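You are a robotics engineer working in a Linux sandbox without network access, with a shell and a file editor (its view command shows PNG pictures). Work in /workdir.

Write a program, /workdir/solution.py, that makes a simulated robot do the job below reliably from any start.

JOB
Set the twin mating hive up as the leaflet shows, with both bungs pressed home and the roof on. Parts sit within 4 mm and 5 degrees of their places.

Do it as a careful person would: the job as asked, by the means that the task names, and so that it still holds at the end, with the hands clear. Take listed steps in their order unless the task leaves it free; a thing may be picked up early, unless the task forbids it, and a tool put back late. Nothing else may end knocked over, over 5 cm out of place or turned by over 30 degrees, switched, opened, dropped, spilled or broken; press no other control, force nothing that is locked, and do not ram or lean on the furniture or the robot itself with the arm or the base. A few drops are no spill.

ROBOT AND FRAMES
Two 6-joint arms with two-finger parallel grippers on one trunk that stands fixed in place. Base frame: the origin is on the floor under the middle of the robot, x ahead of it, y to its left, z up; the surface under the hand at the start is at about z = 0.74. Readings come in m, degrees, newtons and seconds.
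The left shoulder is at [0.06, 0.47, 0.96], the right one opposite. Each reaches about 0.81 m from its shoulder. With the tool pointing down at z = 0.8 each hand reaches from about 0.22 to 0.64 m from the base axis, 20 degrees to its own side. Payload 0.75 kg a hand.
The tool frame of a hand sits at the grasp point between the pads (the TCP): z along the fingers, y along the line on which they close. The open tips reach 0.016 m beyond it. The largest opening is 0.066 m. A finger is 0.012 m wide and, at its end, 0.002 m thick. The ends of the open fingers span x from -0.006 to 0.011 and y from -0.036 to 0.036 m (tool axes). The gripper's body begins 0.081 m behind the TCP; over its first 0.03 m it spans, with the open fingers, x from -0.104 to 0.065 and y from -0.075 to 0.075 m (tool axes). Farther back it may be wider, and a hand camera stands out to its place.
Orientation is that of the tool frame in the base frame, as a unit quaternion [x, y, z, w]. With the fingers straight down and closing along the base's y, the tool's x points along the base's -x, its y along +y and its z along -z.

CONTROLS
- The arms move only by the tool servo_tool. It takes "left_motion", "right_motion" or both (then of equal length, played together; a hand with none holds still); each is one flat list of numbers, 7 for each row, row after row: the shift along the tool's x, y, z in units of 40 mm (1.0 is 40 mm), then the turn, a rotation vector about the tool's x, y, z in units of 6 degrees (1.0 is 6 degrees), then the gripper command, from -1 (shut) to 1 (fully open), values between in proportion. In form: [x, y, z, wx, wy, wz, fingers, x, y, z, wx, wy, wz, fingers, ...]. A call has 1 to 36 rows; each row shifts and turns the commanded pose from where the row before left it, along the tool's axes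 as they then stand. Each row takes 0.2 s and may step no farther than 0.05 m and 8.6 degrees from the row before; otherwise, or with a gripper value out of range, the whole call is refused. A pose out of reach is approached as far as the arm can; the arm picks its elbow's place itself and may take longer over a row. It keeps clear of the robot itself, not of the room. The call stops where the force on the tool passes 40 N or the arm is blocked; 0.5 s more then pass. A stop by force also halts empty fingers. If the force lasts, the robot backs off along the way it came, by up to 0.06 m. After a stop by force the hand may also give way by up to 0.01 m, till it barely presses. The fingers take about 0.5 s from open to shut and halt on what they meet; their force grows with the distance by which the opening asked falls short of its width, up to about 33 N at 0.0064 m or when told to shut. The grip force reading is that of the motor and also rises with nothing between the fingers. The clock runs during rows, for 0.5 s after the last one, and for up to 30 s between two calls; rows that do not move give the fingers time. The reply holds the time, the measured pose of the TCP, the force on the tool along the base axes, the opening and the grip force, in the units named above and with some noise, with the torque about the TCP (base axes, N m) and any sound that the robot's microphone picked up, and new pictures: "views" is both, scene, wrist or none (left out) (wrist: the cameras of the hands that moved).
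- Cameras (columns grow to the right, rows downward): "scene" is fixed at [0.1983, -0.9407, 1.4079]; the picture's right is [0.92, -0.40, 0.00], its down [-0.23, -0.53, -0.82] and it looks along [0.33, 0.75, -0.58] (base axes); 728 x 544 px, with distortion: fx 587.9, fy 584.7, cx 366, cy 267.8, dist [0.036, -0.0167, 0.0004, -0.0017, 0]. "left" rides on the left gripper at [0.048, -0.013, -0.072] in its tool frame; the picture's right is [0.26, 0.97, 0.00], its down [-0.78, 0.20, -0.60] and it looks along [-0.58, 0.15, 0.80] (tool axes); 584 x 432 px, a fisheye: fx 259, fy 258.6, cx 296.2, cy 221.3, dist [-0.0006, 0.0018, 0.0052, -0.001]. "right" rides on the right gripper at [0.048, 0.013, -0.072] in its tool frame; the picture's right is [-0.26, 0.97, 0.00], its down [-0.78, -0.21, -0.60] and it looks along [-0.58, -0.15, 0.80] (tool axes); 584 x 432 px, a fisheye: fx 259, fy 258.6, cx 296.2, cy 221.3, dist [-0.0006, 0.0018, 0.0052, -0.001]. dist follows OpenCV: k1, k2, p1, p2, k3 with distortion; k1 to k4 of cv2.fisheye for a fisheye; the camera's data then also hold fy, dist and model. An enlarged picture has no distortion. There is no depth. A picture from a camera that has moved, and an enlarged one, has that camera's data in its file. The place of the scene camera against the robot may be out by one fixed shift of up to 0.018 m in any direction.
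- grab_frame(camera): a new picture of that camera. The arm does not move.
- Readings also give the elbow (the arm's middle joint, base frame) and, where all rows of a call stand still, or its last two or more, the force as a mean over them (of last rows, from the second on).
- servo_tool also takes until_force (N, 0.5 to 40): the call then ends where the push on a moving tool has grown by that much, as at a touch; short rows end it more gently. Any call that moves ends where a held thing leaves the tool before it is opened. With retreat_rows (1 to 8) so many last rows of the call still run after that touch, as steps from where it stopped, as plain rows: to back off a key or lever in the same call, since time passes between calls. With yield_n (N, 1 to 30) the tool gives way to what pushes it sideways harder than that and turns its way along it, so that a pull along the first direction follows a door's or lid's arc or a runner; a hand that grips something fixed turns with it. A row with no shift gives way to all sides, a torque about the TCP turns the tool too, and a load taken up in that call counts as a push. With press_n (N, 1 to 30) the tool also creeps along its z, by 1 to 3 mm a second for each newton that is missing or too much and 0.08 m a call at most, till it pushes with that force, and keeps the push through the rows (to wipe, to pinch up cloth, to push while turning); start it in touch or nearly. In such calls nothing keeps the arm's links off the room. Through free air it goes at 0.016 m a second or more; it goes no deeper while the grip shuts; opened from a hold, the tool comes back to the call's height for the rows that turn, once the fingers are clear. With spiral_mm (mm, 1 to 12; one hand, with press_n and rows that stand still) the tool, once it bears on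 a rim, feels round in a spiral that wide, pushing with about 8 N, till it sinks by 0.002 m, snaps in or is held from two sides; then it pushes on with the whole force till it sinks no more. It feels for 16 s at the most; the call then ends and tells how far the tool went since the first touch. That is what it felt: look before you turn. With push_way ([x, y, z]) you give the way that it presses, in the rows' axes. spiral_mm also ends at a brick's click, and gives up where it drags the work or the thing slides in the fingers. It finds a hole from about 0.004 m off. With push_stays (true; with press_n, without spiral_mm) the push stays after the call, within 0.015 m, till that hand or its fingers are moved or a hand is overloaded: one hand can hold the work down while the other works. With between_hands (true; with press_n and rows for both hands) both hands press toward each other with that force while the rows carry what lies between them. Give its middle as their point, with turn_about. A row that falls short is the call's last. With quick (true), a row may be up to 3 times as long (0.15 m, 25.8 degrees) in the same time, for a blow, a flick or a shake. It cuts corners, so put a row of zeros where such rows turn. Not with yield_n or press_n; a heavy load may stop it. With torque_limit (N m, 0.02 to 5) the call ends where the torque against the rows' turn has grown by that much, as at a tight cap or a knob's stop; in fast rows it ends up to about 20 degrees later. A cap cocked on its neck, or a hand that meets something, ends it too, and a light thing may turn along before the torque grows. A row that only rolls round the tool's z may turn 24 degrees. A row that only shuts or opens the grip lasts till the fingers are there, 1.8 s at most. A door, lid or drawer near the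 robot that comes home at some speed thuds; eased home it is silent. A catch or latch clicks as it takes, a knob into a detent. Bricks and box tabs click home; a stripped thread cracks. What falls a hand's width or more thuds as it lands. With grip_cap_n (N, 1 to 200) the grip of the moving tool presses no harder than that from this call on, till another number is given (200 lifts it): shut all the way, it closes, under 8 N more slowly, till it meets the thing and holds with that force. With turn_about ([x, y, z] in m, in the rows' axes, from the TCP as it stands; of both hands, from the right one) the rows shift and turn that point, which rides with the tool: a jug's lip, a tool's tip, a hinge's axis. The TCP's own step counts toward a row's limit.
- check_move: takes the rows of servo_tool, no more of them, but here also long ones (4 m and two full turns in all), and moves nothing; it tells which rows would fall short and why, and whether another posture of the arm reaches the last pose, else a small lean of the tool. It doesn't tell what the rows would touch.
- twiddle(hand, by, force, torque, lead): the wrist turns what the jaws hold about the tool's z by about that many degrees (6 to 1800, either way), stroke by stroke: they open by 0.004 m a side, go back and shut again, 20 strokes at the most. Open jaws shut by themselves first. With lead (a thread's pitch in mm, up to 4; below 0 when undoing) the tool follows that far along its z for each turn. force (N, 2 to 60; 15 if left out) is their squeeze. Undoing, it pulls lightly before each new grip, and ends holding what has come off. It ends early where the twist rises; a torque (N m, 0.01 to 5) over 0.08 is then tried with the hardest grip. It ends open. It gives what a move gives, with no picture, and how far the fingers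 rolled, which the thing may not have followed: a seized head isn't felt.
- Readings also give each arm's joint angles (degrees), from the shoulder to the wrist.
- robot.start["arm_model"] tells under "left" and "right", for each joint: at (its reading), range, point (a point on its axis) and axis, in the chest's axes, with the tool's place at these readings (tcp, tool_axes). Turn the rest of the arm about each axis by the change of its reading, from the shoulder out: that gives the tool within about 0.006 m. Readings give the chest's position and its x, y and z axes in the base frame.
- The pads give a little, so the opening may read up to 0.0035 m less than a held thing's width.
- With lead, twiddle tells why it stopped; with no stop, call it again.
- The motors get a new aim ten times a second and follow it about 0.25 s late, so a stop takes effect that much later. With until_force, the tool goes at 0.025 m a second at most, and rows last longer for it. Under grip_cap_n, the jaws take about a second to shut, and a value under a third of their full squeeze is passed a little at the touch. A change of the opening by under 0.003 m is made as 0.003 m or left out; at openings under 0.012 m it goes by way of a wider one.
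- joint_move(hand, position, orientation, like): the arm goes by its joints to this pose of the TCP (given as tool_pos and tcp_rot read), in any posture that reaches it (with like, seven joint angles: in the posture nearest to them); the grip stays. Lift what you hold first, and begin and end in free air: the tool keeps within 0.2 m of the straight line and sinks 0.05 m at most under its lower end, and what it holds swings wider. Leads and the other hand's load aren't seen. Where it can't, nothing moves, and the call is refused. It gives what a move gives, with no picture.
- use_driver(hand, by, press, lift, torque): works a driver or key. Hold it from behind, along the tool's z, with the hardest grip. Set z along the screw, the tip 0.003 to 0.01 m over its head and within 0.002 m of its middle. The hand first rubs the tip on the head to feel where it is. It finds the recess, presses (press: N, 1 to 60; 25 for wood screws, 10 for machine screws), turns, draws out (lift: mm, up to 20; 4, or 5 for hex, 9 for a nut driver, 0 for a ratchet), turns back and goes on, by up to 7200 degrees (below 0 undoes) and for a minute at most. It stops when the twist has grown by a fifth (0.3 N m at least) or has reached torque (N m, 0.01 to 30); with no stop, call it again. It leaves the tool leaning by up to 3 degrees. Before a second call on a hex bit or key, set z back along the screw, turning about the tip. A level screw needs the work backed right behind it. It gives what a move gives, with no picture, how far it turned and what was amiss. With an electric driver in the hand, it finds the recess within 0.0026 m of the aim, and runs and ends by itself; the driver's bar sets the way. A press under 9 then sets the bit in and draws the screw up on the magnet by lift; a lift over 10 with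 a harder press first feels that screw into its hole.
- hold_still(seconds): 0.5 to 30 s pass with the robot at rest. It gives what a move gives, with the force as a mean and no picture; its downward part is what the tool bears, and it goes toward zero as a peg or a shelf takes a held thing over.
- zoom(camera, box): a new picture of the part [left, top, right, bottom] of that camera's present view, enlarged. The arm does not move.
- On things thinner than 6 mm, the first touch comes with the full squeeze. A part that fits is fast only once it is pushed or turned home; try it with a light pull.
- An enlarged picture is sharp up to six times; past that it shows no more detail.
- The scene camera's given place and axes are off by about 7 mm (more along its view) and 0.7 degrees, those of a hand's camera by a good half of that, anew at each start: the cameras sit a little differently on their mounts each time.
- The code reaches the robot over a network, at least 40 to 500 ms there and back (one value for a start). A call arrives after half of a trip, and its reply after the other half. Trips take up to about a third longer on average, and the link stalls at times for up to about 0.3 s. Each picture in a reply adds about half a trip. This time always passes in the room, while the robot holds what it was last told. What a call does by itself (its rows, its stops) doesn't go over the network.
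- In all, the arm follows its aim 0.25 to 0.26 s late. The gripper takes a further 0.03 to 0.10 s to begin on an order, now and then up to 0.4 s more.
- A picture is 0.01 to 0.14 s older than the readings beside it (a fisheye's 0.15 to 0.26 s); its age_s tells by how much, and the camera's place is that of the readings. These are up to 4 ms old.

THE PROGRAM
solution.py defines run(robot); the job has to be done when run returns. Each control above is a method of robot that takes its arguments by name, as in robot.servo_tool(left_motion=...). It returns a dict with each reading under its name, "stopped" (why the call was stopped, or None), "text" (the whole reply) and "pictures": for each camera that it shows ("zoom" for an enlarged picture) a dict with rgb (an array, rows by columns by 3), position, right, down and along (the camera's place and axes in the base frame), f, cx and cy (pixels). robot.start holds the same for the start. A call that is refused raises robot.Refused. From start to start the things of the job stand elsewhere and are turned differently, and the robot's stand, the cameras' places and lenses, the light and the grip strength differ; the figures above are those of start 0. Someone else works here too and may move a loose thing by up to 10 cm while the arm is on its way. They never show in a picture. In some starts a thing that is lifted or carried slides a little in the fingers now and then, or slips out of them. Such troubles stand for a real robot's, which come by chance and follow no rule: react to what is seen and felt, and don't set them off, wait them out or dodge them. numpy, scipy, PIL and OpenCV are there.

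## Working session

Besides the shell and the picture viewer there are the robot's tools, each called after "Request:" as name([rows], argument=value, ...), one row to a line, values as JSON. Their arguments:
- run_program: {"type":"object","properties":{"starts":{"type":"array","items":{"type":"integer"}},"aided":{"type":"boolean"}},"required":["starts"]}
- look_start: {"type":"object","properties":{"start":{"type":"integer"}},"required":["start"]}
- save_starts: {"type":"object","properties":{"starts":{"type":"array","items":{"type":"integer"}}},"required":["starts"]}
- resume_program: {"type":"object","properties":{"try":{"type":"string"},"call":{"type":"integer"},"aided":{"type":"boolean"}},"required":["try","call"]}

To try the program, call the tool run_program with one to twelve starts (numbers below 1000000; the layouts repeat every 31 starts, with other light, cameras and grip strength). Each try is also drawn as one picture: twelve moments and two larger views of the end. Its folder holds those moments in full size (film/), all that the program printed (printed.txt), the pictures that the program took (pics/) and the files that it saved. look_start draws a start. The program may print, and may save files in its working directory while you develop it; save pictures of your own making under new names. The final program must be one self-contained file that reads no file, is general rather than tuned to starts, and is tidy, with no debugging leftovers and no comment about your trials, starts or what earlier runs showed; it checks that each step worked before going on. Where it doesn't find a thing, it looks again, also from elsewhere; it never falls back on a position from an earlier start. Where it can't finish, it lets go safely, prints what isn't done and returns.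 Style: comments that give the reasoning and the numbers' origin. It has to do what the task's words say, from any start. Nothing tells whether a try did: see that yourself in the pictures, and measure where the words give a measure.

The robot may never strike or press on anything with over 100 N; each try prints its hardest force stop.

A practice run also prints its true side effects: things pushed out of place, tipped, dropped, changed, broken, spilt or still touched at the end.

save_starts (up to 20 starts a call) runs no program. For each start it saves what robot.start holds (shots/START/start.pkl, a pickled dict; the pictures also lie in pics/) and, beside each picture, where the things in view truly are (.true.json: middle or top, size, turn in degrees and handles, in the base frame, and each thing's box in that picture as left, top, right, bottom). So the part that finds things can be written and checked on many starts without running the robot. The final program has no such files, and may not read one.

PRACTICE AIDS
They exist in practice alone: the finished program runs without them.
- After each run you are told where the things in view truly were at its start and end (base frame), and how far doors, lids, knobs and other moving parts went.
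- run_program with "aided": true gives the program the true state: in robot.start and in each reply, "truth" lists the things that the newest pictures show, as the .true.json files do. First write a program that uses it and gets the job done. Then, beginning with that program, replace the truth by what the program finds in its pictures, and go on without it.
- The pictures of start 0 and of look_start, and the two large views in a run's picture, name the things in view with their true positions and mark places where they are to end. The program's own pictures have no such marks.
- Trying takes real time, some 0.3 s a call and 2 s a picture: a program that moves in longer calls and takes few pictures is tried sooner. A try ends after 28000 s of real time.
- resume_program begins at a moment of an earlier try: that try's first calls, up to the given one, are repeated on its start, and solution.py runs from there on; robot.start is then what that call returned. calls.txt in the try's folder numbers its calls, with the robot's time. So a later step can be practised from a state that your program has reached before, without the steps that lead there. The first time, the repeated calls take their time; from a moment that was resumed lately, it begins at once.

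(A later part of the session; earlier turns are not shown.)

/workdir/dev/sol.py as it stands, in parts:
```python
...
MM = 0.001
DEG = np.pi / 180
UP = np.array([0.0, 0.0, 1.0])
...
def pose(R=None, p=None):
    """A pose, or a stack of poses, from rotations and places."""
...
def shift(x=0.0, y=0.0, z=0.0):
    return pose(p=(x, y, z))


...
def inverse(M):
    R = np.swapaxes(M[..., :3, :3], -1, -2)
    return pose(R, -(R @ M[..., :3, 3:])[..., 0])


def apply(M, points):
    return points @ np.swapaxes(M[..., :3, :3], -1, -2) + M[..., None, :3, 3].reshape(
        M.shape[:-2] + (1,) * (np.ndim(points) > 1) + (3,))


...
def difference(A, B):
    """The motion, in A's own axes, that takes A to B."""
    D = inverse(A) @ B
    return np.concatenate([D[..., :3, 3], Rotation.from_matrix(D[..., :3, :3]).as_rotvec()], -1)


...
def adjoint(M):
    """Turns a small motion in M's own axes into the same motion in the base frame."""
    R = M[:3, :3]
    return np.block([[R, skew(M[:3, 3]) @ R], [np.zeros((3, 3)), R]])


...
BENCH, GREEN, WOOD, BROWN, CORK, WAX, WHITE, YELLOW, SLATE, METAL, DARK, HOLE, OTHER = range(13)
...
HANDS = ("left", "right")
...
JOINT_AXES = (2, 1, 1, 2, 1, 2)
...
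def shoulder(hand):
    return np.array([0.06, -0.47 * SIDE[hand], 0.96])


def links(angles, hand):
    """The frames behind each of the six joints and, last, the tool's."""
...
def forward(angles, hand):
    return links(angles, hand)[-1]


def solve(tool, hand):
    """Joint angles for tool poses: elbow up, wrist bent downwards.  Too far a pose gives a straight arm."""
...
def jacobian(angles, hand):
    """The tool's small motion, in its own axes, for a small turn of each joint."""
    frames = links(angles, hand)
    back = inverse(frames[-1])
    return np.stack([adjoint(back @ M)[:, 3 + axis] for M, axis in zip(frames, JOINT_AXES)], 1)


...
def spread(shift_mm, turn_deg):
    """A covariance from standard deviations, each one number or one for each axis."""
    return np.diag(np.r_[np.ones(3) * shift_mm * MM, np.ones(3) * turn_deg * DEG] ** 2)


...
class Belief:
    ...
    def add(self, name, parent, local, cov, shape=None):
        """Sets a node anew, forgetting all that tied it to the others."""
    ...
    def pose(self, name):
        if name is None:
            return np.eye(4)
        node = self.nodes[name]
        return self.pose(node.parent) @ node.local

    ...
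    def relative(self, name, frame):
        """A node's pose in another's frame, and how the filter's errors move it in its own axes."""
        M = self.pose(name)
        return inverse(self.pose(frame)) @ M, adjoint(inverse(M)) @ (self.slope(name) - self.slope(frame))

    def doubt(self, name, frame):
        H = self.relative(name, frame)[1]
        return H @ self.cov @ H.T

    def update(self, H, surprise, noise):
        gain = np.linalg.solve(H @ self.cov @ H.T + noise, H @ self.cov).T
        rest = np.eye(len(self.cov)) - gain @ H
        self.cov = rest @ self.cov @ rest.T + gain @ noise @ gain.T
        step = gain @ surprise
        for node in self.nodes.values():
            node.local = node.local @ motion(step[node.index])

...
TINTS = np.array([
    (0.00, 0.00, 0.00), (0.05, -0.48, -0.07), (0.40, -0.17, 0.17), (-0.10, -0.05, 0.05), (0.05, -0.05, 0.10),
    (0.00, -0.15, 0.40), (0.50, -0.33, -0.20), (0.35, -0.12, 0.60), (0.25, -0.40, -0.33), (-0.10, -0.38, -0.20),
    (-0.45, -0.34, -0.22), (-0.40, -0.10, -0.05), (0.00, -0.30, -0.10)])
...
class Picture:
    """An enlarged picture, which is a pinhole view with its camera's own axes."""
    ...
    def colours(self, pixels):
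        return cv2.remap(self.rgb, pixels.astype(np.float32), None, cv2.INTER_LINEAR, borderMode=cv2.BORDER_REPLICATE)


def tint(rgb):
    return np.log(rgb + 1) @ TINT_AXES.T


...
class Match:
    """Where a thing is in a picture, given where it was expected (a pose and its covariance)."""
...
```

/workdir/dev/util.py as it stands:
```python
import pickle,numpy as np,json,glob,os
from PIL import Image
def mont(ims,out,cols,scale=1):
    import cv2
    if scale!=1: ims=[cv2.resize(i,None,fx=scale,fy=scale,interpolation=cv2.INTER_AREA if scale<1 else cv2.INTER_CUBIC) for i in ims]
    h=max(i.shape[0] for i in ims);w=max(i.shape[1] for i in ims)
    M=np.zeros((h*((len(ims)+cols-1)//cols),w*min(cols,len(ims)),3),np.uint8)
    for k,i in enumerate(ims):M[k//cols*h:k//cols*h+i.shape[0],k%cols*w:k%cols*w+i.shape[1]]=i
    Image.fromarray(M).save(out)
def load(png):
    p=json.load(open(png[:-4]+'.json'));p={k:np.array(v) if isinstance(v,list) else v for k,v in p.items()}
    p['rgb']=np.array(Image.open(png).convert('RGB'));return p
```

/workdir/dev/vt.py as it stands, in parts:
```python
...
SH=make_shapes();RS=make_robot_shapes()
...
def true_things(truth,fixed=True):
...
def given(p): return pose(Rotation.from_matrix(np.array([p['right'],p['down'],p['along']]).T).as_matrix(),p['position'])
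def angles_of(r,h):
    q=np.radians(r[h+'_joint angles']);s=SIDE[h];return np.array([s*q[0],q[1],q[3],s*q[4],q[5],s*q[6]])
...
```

```bash
cd /workdir/dev && cat > t2.py <<'EOF'
from vt import *
def rd(r,h): return pose(Rotation.from_quat(r[h+'_tcp_rot']).as_matrix(),r[h+'_tool_pos'])
L,P=pickle.load(open(f'../runs/009_start8/data.pkl','rb'))
i0=[i for i,l in enumerate(L) if isinstance(l,str) and l=='steps'][0];h='left'
for l in L[i0+33:i0+50]:
    r=l[2];q=angles_of(r,h);d=difference(forward(q,h),rd(r,h));e=difference(l[1],rd(r,h))
    print(np.degrees(q),np.degrees(solve(rd(r,h),h)-q),'fk-read',d[:3]/MM,d[3:]/DEG,'| other',r['right_tcp_rot'],r['right_tool_pos'])
for p in [p for p in P if p['tag']=='step'][:6]:
    print(difference(forward(angles_of(p['r'],h),h),given(p))*[1000,1000,1000,57.3,57.3,57.3],difference(rd(p['r'],h),given(p))*[1000,1000,1000,57.3,57.3,57.3])
print(L[i0+40][2]['text'])
EOF
python t2.py
```

```text
[-48.6  28.4  81.5  27.7  53.  -62.2] [ 0.04 -0.01 -0.01  0.04 -0.1  -0.07] fk-read [-0.54  0.01  0.05] [ 0.06 -0.08 -0.08] | other [0.567, 0.808, -0.085, 0.134] [0.169, -0.7719, 1.0637]
[-48.6  28.6  81.5  28.   52.9 -62.4] [ 0.05  0.06 -0.12 -0.08  0.05  0.03] fk-read [-0.34  0.02  0.22] [-0.01  0.04 -0.08] | other [0.567, 0.808, -0.085, 0.134] [0.169, -0.7719, 1.0637]
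[-48.6  28.9  81.5  28.   52.9 -62.4] [ 0.03  0.    0.05  0.08 -0.05 -0.17] fk-read [-0.13  0.35  0.29] [-0.03 -0.04 -0.13] | other [0.567, 0.808, -0.085, 0.134] [0.169, -0.7719, 1.0637]
[-48.6  29.2  81.5  28.   52.9 -62.4] [ 0.05  0.01  0.    0.15 -0.06 -0.13] fk-read [-0.7   0.37  0.22] [-0.03 -0.13 -0.07] | other [0.567, 0.808, -0.085, 0.134] [0.169, -0.7719, 1.0637]
[-48.6  29.5  81.5  28.1  52.9 -62.5] [ 0.02 -0.04  0.01  0.02  0.05 -0.19] fk-read [-0.19  0.36 -0.2 ] [-0.05 -0.01 -0.2 ] | other [0.567, 0.808, -0.085, 0.134] [0.169, -0.7719, 1.0637]
[-48.6  29.8  81.5  28.1  52.9 -62.5] [ 0.05  0.01 -0.05 -0.03  0.03  0.05] fk-read [-0.35  0.25  0.08] [-0.02  0.02 -0.03] | other [0.567, 0.808, -0.085, 0.134] [0.169, -0.7719, 1.0637]
[-48.6  30.1  81.5  28.2  52.8 -62.6] [ 0.02 -0.07  0.18  0.11 -0.12 -0.28] fk-read [0.1  0.52 0.13] [-0.01 -0.06 -0.19] | other [0.567, 0.808, -0.085, 0.134] [0.169, -0.7719, 1.0637]
[-48.6  30.6  81.5  28.   53.1 -62.4] [ 0.09  0.01  0.1  -0.03 -0.1  -0.14] fk-read [0.1  0.64 0.75] [-0.02  0.05 -0.19] | other [0.567, 0.808, -0.085, 0.134] [0.169, -0.7719, 1.0637]
[-48.5  30.6  81.5  27.8  53.1 -62.3] [ 0.02  0.04  0.05  0.02 -0.06  0.01] fk-read [0.18 0.17 0.53] [-0.01  0.01  0.03] | other [0.567, 0.808, -0.085, 0.134] [0.169, -0.7719, 1.0637]
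[-48.5  30.6  81.5  27.8  53.1 -62.3] [-0.01  0.01  0.13  0.18 -0.13 -0.25] fk-read [0.19 0.27 0.53] [-0.04 -0.1  -0.08] | other [0.567, 0.808, -0.085, 0.134] [0.169, -0.7719, 1.0637]
[-48.5  30.6  81.5  28.   53.2 -62.3] [ 0.02  0.01  0.04 -0.01 -0.09 -0.07] fk-read [0.07 0.02 0.33] [ 0.04 -0.   -0.07] | other [0.567, 0.808, -0.085, 0.134] [0.169, -0.7719, 1.0637]
[-48.5  30.6  81.5  27.8  53.2 -62.3] [ 0.   -0.02  0.07  0.15 -0.16 -0.19] fk-read [-0.3  -0.02  0.14] [ 0.05 -0.14 -0.08] | other [0.567, 0.808, -0.085, 0.134] [0.169, -0.7719, 1.0637]
[-48.5  30.5  81.5  27.8  52.8 -62.1] [-0.   -0.02 -0.1  -0.01  0.08 -0.06] fk-read [-0.5  -0.18 -0.54] [ 0.01 -0.03 -0.11] | other [0.567, 0.808, -0.085, 0.134] [0.169, -0.7719, 1.0637]
[-48.5  30.3  81.5  27.8  52.8 -61.8] [ 0.02  0.    0.02 -0.03 -0.1  -0.01] fk-read [-0.09 -0.15  0.14] [ 0.08 -0.02 -0.03] | other [0.567, 0.808, -0.085, 0.134] [0.169, -0.7719, 1.0637]
[-48.5  30.   81.5  27.8  52.8 -62.1] [-0.01  0.01  0.01  0.05 -0.03 -0.17] fk-read [ 0.01 -0.03  0.13] [-0.01 -0.03 -0.12] | other [0.567, 0.808, -0.085, 0.134] [0.169, -0.7719, 1.0637]
[-48.5  29.7  81.5  27.8  52.9 -62.1] [-0.03 -0.01  0.08  0.18 -0.11 -0.2 ] fk-read [-0.06 -0.02  0.12] [-0.   -0.13 -0.04] | other [0.567, 0.808, -0.085, 0.134] [0.169, -0.7719, 1.0637]
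[-48.5  29.4  81.5  27.8  52.9 -62.1] [ 0.02  0.04 -0.06 -0.08  0.05 -0.03] fk-read [ 0.03 -0.03  0.11] [-0.01  0.07 -0.1 ] | other [0.567, 0.808, -0.085, 0.134] [0.169, -0.7719, 1.0637]
[ 47.83 -13.31 -72.43 -31.11 -24.12  72.5 ] [ 47.59 -13.21 -72.4  -31.14 -24.1   72.5 ]
[ 47.38 -13.37 -72.72 -31.11 -24.11  72.4 ] [ 47.37 -13.19 -72.29 -30.97 -24.09  72.43]
[ 47.71 -13.25 -72.16 -31.2  -24.    72.46] [ 47.77 -13.47 -72.76 -31.14 -24.02  72.44]
[ 47.32 -13.18 -72.45 -31.17 -24.02  72.39] [ 47.54 -13.38 -72.67 -31.09 -24.08  72.44]
[ 47.01 -13.08 -72.65 -31.18 -24.1   72.3 ] [ 47.39 -13.14 -72.71 -31.14 -24.04  72.44]
[ 47.62 -12.99 -72.03 -31.18 -23.93  72.41] [ 47.63 -13.45 -72.75 -31.17 -24.04  72.58]
t: 121.7
left_tool_pos: [0.4736, 0.1152, 0.8986]
left_tcp_rot: [0.001, 0.97, 0.016, 0.244]
left_wrist_force: [-3.7, 3.0, 0.2]
left_wrist_torque: [-0.09, -0.11, -0.06]
left_grip_width: 0.066
left_gripper_force: 0.1
left_joint angles: [48.6, 30.6, 0.0, 81.5, -28.0, 53.1, 62.4]
left_elbow: [0.195, 0.317, 1.1881]
right_tool_pos: [0.169, -0.7719, 1.0637]
right_tcp_rot: [0.567, 0.808, -0.085, 0.134]
right_wrist_force: [1.2, -0.3, 0.5]
right_wrist_torque: [0.04, 0.03, 0.0]
right_grip_width: 0.066
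right_gripper_force: 0.0
right_joint angles: [-70.8, -19.0, 0.0, 110.8, 1.2, 70.0, -0.9]
right_elbow: [0.0462, -0.431, 1.2629]
left joints allow a turn about the tool's z of: [230.0, -110.0]
chest position: [-0.0001, 0.0, 0.9601]
chest axes: [[1.0, 0.0, 0.0], [0.0, 1.0, 0.0], [0.0, 0.0, 1.0]]
```

```bash
cd /workdir/dev && cat > t3.py <<'EOF'
from vt import *
def rd(r,h): return pose(Rotation.from_quat(r[h+'_tcp_rot']).as_matrix(),r[h+'_tool_pos'])
rng=np.random.default_rng(0);OUT={};COL=[];EDG=[]
for f in('009_start8','009_start13','006_start12'):
    L,P=pickle.load(open(f'../runs/{f}/data.pkl','rb'));B=Belief();names=[]
    for n,(k,M) in enumerate(true_things(P[0]['truth'])):
        c=spread([.4,.4,.05],[.02,.02,.4]) if k not in('slide','rack','slide stand') else spread(1,1) if k=='slide' else spread([3,3,.05],.02)
        B.add(f'{k} {n}',None,M,c,SH[k]);names.append((f'{k} {n}',k))
    for h in HANDS:
        p=[p for p in P if p['cam']==h][0];B.add(h,None,rd(p['r'],h),spread(8,3))
        B.add(h+' cam',h,np.mean([inverse(rd(p['r'],h))@given(p) for p in P if p['cam']==h],0),spread(3.5,.35))
    for p in P:
        h=p['cam']
        if h=='scene' or p['f']>450:continue
        T=rd(p['r'],h);pic=Picture(p,h);w=p['r'][h+'_grip_width']
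        if w<.02:continue
        # the hand starts from where the last picture of it left its error
        err=OUT.get((f,h),[(0,0,np.eye(4),np.eye(4))])[-1];B.add(h,None,T@inverse(err[2])@err[3],spread(6,2))
        for s in(-1,1):B.add(f'f{s}',h,shift(y=s*w/2),spread([.05,.15,.05],.02),RS[s])
        todo=[('f-1','f'),('f1','f')]+sorted([x for x in names if x[1] in('hive','cover','roof','frame','feeder','divider','slide','bung')],key=lambda x:x[1]!='hive');got=[];ms=[]
        for name,k in todo:
            V=B.pose(h+' cam');seen,H=B.relative(name,h+' cam')
            others=[(nd.shape,B.pose(n)) for n,nd in B.nodes.items() if nd.shape and n!=name]
            m=Match(pic,B.nodes[name].shape,seen,H@B.cov@H.T,V,others,rng)
            if m.count>(20 if k=='f' or got else 150) and m.support>.3:
                B.update(H,m.motion,m.noise+spread(.1,.05));ms.append(m)
                if k!='f':got.append(k)
                o=m.outline;px=o.pixels+o.across*(o.slopes@difference(o.seen,m.seen))[:,None]
                a,b=(tint(pic.colours((px+s*2*o.across)[:,None])[:,0]) for s in(-1,1))
                COL.append((f,h,k,o.paints,a,b,m.scores,o.pixel_size))
        if got:OUT.setdefault((f,h),[]).append((p['tag'],angles_of(p['r'],h),T,B.pose(h),np.sqrt(np.diag(B.doubt(h,None))),got))
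    for h in HANDS:print(f,h,'mount',B.nodes[h+' cam'].local[:3,3]/MM)
pickle.dump((OUT,COL),open('t3.pkl','wb'))
for key in list(OUT)[:2]:
    print(key)
    for tag,q,T,Tt,sd,got in OUT[key][::1 if key[1]=='left' else 3]:
        d=difference(T,Tt);print(tag,np.degrees(q).round(1),(d[:3]/MM).round(1),(d[3:]/DEG).round(1),len(got))
EOF
time python t3.py
```

```text
009_start8 left mount [ 47.35  -9.72 -73.33]
009_start8 right mount [ 51.33  10.62 -72.48]
009_start13 left mount [ 51.17 -13.88 -72.51]
009_start13 right mount [ 43.1   11.08 -71.66]
006_start12 left mount [ 52.33 -10.98 -71.11]
006_start12 right mount [ 49.75  18.97 -74.57]
('009_start8', 'left')
view [-60.2  25.2  82.6  31.7  71.3  95.7] [-0.5  0.4  0.8] [-0.4  0.1  1. ] 12
view [-59.8  38.9  52.3  15.9 104.4 -11.5] [-2.1  0.5  1.1] [-0.6 -0.4  0.7] 12
view [-35.6  20.6  76.   20.5 108.4  53.6] [-0.1  1.1  2. ] [-0.7 -0.1  0.7] 11
view [-51.2  24.4  67.8 -15.6  68.7 -97.5] [-1.5 -0.2  1.8] [-0.3 -0.9  1.1] 14
view [-13.8   4.5 100.6   7.4  61.9 120.9] [-0.4 -1.3  1.5] [-0.3  0.2  1.1] 9
view [-16.9 -20.  129.8  -7.6  76.9  35.9] [0.7 0.2 1.7] [-0.8  0.1  1. ] 11
view [-26.8  11.8  97.9  31.4  63.9 102.3] [ 0.7 -0.2  2.3] [-0.  -0.2  1.2] 4
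view [-48.8  26.2  74.5  20.6  77.2  76.6] [-0.9  0.8  1.1] [-0.3  0.1  1.1] 12
view [-50.9  29.3  64.1  13.1  98.8  30.4] [-1.4  0.4  0.6] [-0.6  0.   0.8] 12
view [-37.6  33.7  61.6 -30.9  95.1 -60.9] [-0.8 -0.7  1.7] [-0.4 -0.8  0.7] 11
view [-14.9  -1.3 115.6 -13.8  49.7 149. ] [-1.1 -0.6  1.1] [ 0.3 -0.1  1.2] 11
view [-31.3  18.6  81.   19.9 103.6  52.1] [-0.5  0.9  2.1] [-0.5 -0.1  1.2] 12
view [-45.3  13.4  93.6   0.1  67.   63.7] [-0.8 -0.1  0.9] [-0.2  0.3  1.2] 10
view [-27.7  19.1  79.8 -15.8  94.1 -40.1] [-2.  -0.3  1.4] [-0.4 -0.5  0.9] 12
view [-39.4  32.7  56.2 -30.3  83.1 -88.9] [-1.2 -0.2  1.8] [-0.3 -0.9  0.9] 14
view [-13.   22.   85.1 -17.2  85.1 -24.3] [-1.2  0.2  1. ] [-0.5 -0.7  0.9] 12
view [-23.4  -1.  112.3 -17.8  59.3 -38.6] [-1.7  0.2  1.5] [-0.4 -0.6  1.3] 13
view [-49.    0.3 109.3  -7.6  60.  -29.1] [-1.  -0.5  1.3] [-0.4 -0.4  1.2] 8
view [-17.8  12.1  97.9  11.8  74.4  73.7] [0.1 0.4 1. ] [-0.5  0.2  1.3] 12
view [-28.7  16.   82.9  11.9 110.3  43.1] [-0.6  1.4  2.8] [-0.6 -0.1  1. ] 11
view [-19.5  32.2  65.9   8.   98.5  64.1] [0.5 0.6 0.4] [-0.5  0.6  0.7] 12
view [ -83.2   24.2   81.8   16.8   67.9 -121.2] [ 0.2 -1.9  0.2] [ 0.1 -0.6  1. ] 4
step [-48.3  27.9  81.2  27.6  53.5 -61.9] [-3.3 -0.7 -1.8] [-0.1 -0.5  1.2] 8
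step [-46.2  28.1  81.7  27.9  52.7 -62.1] [-1.7 -1.3  0.1] [ 0.2 -0.5  1.3] 8
step [-48.3  28.2  81.6  27.7  53.  -62.3] [-2.1 -0.7  0.3] [-0.2 -0.6  1.3] 7
step [-50.7  28.3  81.5  27.9  53.  -62.1] [-2.1 -0.3  0.8] [-0.1 -0.5  1.3] 7
step [-48.6  28.4  81.5  27.7  53.  -61.8] [-1.6 -1.1  0.2] [-0.1 -0.5  1.4] 7
step [-48.6  30.6  81.5  28.   53.1 -62.4] [-2.5 -1.5 -0.8] [ 0.  -0.8  1.4] 7
step [-48.5  29.7  81.5  27.8  52.9 -62.1] [-1.6 -1.2  0.4] [-0.1 -0.4  1.3] 7
step [-48.5  27.3  81.4  28.   53.1 -62.4] [-1.4 -0.8  0.7] [-0.1 -0.5  1.3] 8
step [-48.5  27.9  81.6  27.7  52.7 -62. ] [-1.7 -1.1  0.2] [-0.1 -0.5  1.3] 7
step [-48.4  28.1  83.6  27.7  52.6 -62. ] [-1.7 -0.8  0.4] [-0.1 -0.5  1.3] 8
step [-48.4  28.3  82.   27.7  52.9 -61.9] [-1.7 -0.9  0.2] [ 0.  -0.4  1.4] 7
step [-48.4  28.3  79.3  27.8  53.1 -61.9] [-1.5 -0.6  1. ] [ 0.  -0.4  1.3] 7
step [-48.4  28.4  81.5  28.   52.6 -62.2] [-2.7 -1.4 -0.4] [-0.1 -0.5  1.3] 6
step [-48.4  28.4  81.5  29.9  53.  -62.1] [-1.7 -1.3  0. ] [ 0.1 -0.6  1.4] 6
step [-48.4  28.5  81.5  28.2  52.9 -62. ] [-1.7 -0.9  0.4] [ 0.1 -0.5  1.4] 7
step [-48.4  28.5  81.5  26.1  52.7 -62.3] [-1.8 -1.1  0.3] [-0.  -0.6  1.4] 7
step [-48.4  28.5  81.5  27.6  52.8 -62.1] [-1.6 -0.9  0.3] [-0.  -0.4  1.3] 7
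step [-48.4  28.6  81.3  27.8  55.2 -62.1] [-1.9 -1.1 -0. ] [ 0.  -0.5  1.3] 8
step [-48.4  28.6  81.4  27.9  53.3 -62.1] [-1.8 -0.9  0.4] [-0.1 -0.5  1.3] 7
step [-48.4  28.6  81.3  27.8  50.9 -62.1] [-1.3 -1.   0.4] [-0.1 -0.5  1.4] 6
step [-48.4  28.6  81.5  28.1  52.8 -62.2] [-1.8 -0.8  0.2] [-0.1 -0.5  1.4] 7
step [-48.4  28.7  81.4  27.6  53.1 -59.8] [-1.8 -0.9  0.2] [-0.1 -0.5  1.4] 7
step [-48.4  28.7  81.4  28.1  53.  -61.9] [-1.7 -1.   0. ] [-0.1 -0.5  1.4] 7
step [-48.4  28.7  81.4  28.   52.9 -64.1] [-1.6 -1.   0.2] [-0.  -0.5  1.4] 7
step [-48.4  28.7  81.4  28.1  52.9 -62.4] [-1.8 -0.9  0.3] [-0.  -0.6  1.3] 7
('009_start8', 'right')
view [ 36.2  31.4  59.   -2.8 108.7 -70.8] [1.2 2.1 0.5] [-1.3 -2.1 -1.1] 14
view [ 61.4  26.   73.8   2.1 103.1  27.2] [ 2.1 -1.1  2.1] [-1.4  1.3 -1. ] 7
view [ 32.6 -11.2 119.4 -16.7  62.9 -91. ] [0.1 4.3 3.4] [-0.6 -2.3  0.5] 2
view [ 36.9  16.2  94.1  -4.3 100.7 -15.7] [1.7 0.2 1.1] [-2.5 -0.2 -1. ] 8
view [ 40.1  -3.4 108.1 -24.2  80.3 -88.5] [-1.   5.5  4.7] [-0.9 -2.4 -0.3] 7
view [ 31.7  14.7  97.1 -29.9  74.3 -90.6] [-0.9  4.9  5.6] [-0.9 -2.4  0. ] 4
view [ 50.3   4.3 103.   -0.4  93.4   7.2] [2.  0.5 1.2] [-2.2  0.9 -0.7] 10
view [ 37.6   8.   98.1 -15.3  90.2 -55.4] [0.8 2.5 3.4] [-2.  -1.6 -0.6] 10
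step [ 50.7  32.1  75.1 -27.5  55.9  62.7] [-0.6 -6.   4.2] [0.1 1.8 0.4] 6
step [ 50.4  34.   75.3 -27.5  55.7  63. ] [-1.3 -6.1  4.3] [0.2 1.8 0.3] 6
step [ 50.5  31.9  75.2 -27.2  55.8  62.5] [-2.2 -6.2  3.1] [-0.   1.6  0.6] 6
step [ 50.5  32.1  72.8 -27.2  56.2  62.7] [-0.9 -6.7  5.3] [0.2 1.9 0.5] 7
step [ 50.5  32.2  75.  -27.1  56.   62.7] [-0.9 -6.2  4.4] [0.2 1.9 0.5] 6
step [ 50.5  32.2  75.2 -27.1  58.3  62.6] [-0.9 -6.3  4.7] [0.2 1.9 0.4] 7
step [ 50.5  32.2  75.2 -27.2  55.6  62.7] [-0.9 -6.6  4.7] [0.2 1.8 0.5] 6
step [ 50.5  32.2  75.  -27.1  56.   60.5] [-0.9 -6.2  4.6] [0.2 1.9 0.5] 6
real	0m44.997s
user	1m28.032s
sys	0m0.297s
```

```bash
cd /workdir/dev && cat > t4.py <<'EOF'
from vt import *
OUT,COL=pickle.load(open('t3.pkl','rb'))
def torques(q,h):
    F=links(q,h);pts=[(apply(F[1],np.array([.01,0,.2])),.8,1),(apply(F[2],np.array([0,0,.2])),.75,2),(apply(F[5],np.array([0,0,.08])),.75,5)]
    return np.array([sum(m*9.81*np.cross(p-F[j][:3,3],-UP)@F[j][:3,JOINT_AXES[j]] for p,m,k in pts if k>=j) for j in range(6)])
for key in OUT:
    D=[x for x in OUT[key] if len(x[5])>=6];D=[x for x in D if x[0]!='step']+[x for x in D if x[0]=='step'][1::8]
    if len(D)<12:continue
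    h=key[1];W=np.r_[[1/MM]*3,[.25/DEG*10]*3];y=np.concatenate([difference(x[2],x[3])*W for x in D])
    def design(x,mode):
        J=jacobian(x[1],h);c=[J*DEG]
        if 'f' in mode:c.append((J*torques(x[1],h)*DEG)[:,1:5])
        if 't' in mode:c.append(np.diag([MM]*3+[DEG]*3))
        if 'b' in mode:c.append(adjoint(inverse(x[2])@pose(p=shoulder(h)))@np.diag([MM]*3+[DEG]*3))
        return np.hstack(c)*W[:,None]
    for mode in('','f','ft','ftb'):
        A=np.vstack([design(x,mode) for x in D]);p=np.linalg.solve(A.T@A/.25+np.eye(A.shape[1])/4,A.T@y/.25);r=((y-A@p).reshape(-1,6)/W).std(0)
        print(key,mode,'res',r[:3]/MM,r[3:]/DEG,p.round(1))
# colours
P=np.vstack([c[3] for c in COL]);a=np.vstack([c[4] for c in COL]);b=np.vstack([c[5] for c in COL]);s=np.concatenate([c[6] for c in COL]);ps=np.concatenate([c[7] for c in COL])
NA='BENCH GREEN WOOD BROWN CORK WAX WHITE YELLOW SLATE METAL DARK HOLE OTHER'.split()
for i in range(13):
  for j in range(i,13):
    m1=(P[:,0]==i)&(P[:,1]==j)&(ps<.0012);m2=(P[:,0]==j)&(P[:,1]==i)&(ps<.0012)
    d=np.vstack([(b-a)[m1],(a-b)[m2]])
    if len(d)>400:print(NA[i],NA[j],len(d),np.median(d,0),1.48*np.median(abs(d-np.median(d,0)),0),'model',TINTS[j]-TINTS[i],'sup %.2f'%(s[m1|m2]>-.5).mean())
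EOF
python t4.py
```

```text
('009_start8', 'left')  res [0.73 0.48 0.59] [0.18 0.18 0.12] [-0.1 -0.   0.2  0.5 -0.5  0.8]
('009_start8', 'left') f res [0.75 0.49 0.58] [0.17 0.16 0.12] [-0.1  0.1  0.6  0.5 -0.4  0.8 -0.  -0.1  0.1  0.4]
('009_start8', 'left') ft res [0.46 0.39 0.54] [0.16 0.15 0.14] [-0.1 -0.1  0.3  0.5 -0.2  0.4 -0.  -0.1  0.1  0.6 -0.9 -0.4  1.6 -0.1 -0.2  0.4]
('009_start8', 'left') ftb res [0.39 0.38 0.51] [0.15 0.14 0.12] [ 0.1  0.2  0.1  0.5 -0.4  0.4 -0.   0.   0.3  0.8 -1.1 -0.4  2.6 -0.1 -0.2  0.4 -0.4  0.3  2.7  0.   0.1 -0.3]
('009_start8', 'right')  res [1.27 1.19 0.87] [0.21 0.23 0.18] [-1.1  0.1 -0.1  2.   0.6 -1.6]
('009_start8', 'right') f res [1.26 1.18 0.86] [0.2  0.23 0.19] [-1.1  0.3  0.3  2.   0.6 -1.6 -0.  -0.1  0.1 -0. ]
('009_start8', 'right') ft res [1.2  1.04 0.88] [0.21 0.2  0.19] [-1.1  0.1 -0.5  2.   0.9 -0.8 -0.   0.1  0.4  0.  -0.6 -0.3  1.8  0.1 -0.1 -0.8]
('009_start8', 'right') ftb res [0.77 0.91 0.49] [0.18 0.23 0.18] [-0.2  0.2  0.2  2.3  0.8 -0.6 -0.  -0.1  0.6  0.5 -1.1  0.6  2.  -0.  -0.1 -0.6  3.9 -3.6  0.6 -0.1 -0.4 -0.4]
('009_start13', 'left')  res [0.76 1.77 0.83] [0.25 0.22 0.17] [-1.6  0.   0.1  3.1 -1.2 -0.7]
('009_start13', 'left') f res [0.8  1.76 0.82] [0.25 0.22 0.16] [-1.6 -0.1  1.2  3.1 -1.1 -0.7  0.  -0.3  0.4  0.8]
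('009_start13', 'left') ft res [0.83 1.6  0.84] [0.22 0.18 0.12] [-1.6 -0.2  1.3  3.3 -0.9 -0.4  0.  -0.4  0.5  0.7 -1.  -1.6  1.4  0.1  0.  -0.4]
('009_start13', 'left') ftb res [0.57 0.62 0.5 ] [0.13 0.13 0.11] [-0.7 -0.3  0.   3.5 -0.8 -0.1  0.  -0.1 -0.2  0.  -0.6 -0.5  0.2 -0.1 -0.1 -0.1 -4.6 -4.3 -0.7  0.1  0.6 -0.2]
('009_start13', 'right')  res [0.89 0.87 1.31] [0.18 0.32 0.16] [-1.  -0.5  0.7  2.5 -0.8  0.2]
('009_start13', 'right') f res [0.82 0.85 1.27] [0.2  0.31 0.18] [-1.  -0.6  1.3  2.5 -0.8  0.2  0.  -0.2 -0.3 -0.2]
('009_start13', 'right') ft res [0.63 0.74 1.31] [0.18 0.31 0.12] [-0.9 -0.8  1.8  2.5 -0.5  0.1  0.  -0.4 -0.1  0.2 -0.3 -0.7  1.8 -0.2 -0.3  0.1]
('009_start13', 'right') ftb res [0.49 0.7  1.24] [0.17 0.3  0.12] [-0.4 -0.   1.1  2.6 -0.5  0.2 -0.  -0.3 -0.5  0.  -0.9 -0.4  1.6 -0.1 -0.4  0.2 -0.7 -2.8  1.   0.   0.  -0.4]
BENCH GREEN 5623 [ 0.34 -0.24 -0.07] [0.15 0.05 0.03] model [ 0.05 -0.48 -0.07] sup 0.92
BENCH WOOD 5510 [ 0.59 -0.09  0.06] [0.15 0.06 0.06] model [ 0.4  -0.17  0.17] sup 0.85
BENCH BROWN 1373 [-0.07 -0.08  0.03] [0.26 0.03 0.05] model [-0.1  -0.05  0.05] sup 0.83
BENCH CORK 1934 [ 0.2  -0.02  0.09] [0.13 0.02 0.03] model [ 0.05 -0.05  0.1 ] sup 0.71
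BENCH WHITE 6746 [ 0.35 -0.11 -0.07] [0.43 0.11 0.08] model [ 0.5  -0.33 -0.2 ] sup 0.52
BENCH YELLOW 11865 [ 0.7  -0.07  0.34] [0.22 0.06 0.14] model [ 0.35 -0.12  0.6 ] sup 0.82
BENCH SLATE 846 [ 0.47 -0.19 -0.15] [0.14 0.05 0.03] model [ 0.25 -0.4  -0.33] sup 0.90
BENCH DARK 9065 [-0.43 -0.12 -0.12] [0.25 0.15 0.09] model [-0.45 -0.34 -0.22] sup 0.67
GREEN GREEN 25674 [0. 0. 0.] [0.3  0.02 0.02] model [0. 0. 0.] sup 0.81
GREEN WOOD 11825 [0.06 0.14 0.12] [0.21 0.07 0.07] model [0.35 0.31 0.24] sup 0.49
GREEN BROWN 481 [-0.69  0.14  0.04] [0.18 0.05 0.06] model [-0.15  0.43  0.12] sup 0.79
GREEN SLATE 2658 [ 0.28 -0.01 -0.1 ] [0.1  0.03 0.02] model [ 0.2   0.08 -0.26] sup 0.40
GREEN METAL 4298 [ 0.02  0.02 -0.01] [0.16 0.02 0.04] model [-0.15  0.1  -0.13] sup 0.33
GREEN DARK 1617 [-0.43  0.07 -0.05] [0.2  0.03 0.02] model [-0.5   0.14 -0.15] sup 0.87
WOOD WOOD 29602 [0. 0. 0.] [0.68 0.04 0.05] model [0. 0. 0.] sup 0.55
WOOD BROWN 5059 [-0.44  0.07  0.04] [0.41 0.03 0.04] model [-0.5   0.12 -0.12] sup 0.60
WOOD WAX 5288 [-0.51  0.03  0.04] [0.52 0.04 0.11] model [-0.4   0.02  0.23] sup 0.59
WOOD DARK 3768 [-0.56 -0.08 -0.18] [0.24 0.03 0.04] model [-0.85 -0.17 -0.39] sup 0.88
WOOD HOLE 1229 [-0.11 -0.01 -0.04] [0.12 0.01 0.01] model [-0.8   0.07 -0.22] sup 0.00
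BROWN BROWN 1122 [0. 0. 0.] [0.55 0.04 0.09] model [0. 0. 0.] sup 0.81
BROWN DARK 598 [-0.2  -0.12 -0.16] [0.22 0.05 0.06] model [-0.35 -0.29 -0.27] sup 0.71
CORK CORK 1936 [0. 0. 0.] [0.3  0.03 0.09] model [0. 0. 0.] sup 0.59
WHITE WHITE 14966 [0. 0. 0.] [0.52 0.02 0.02] model [0. 0. 0.] sup 0.72
YELLOW YELLOW 5700 [0. 0. 0.] [0.8  0.06 0.23] model [0. 0. 0.] sup 0.19
SLATE SLATE 1444 [0. 0. 0.] [0.49 0.09 0.12] model [0. 0. 0.] sup 0.35
METAL METAL 2568 [0. 0. 0.] [0.24 0.02 0.06] model [0. 0. 0.] sup 0.72
```

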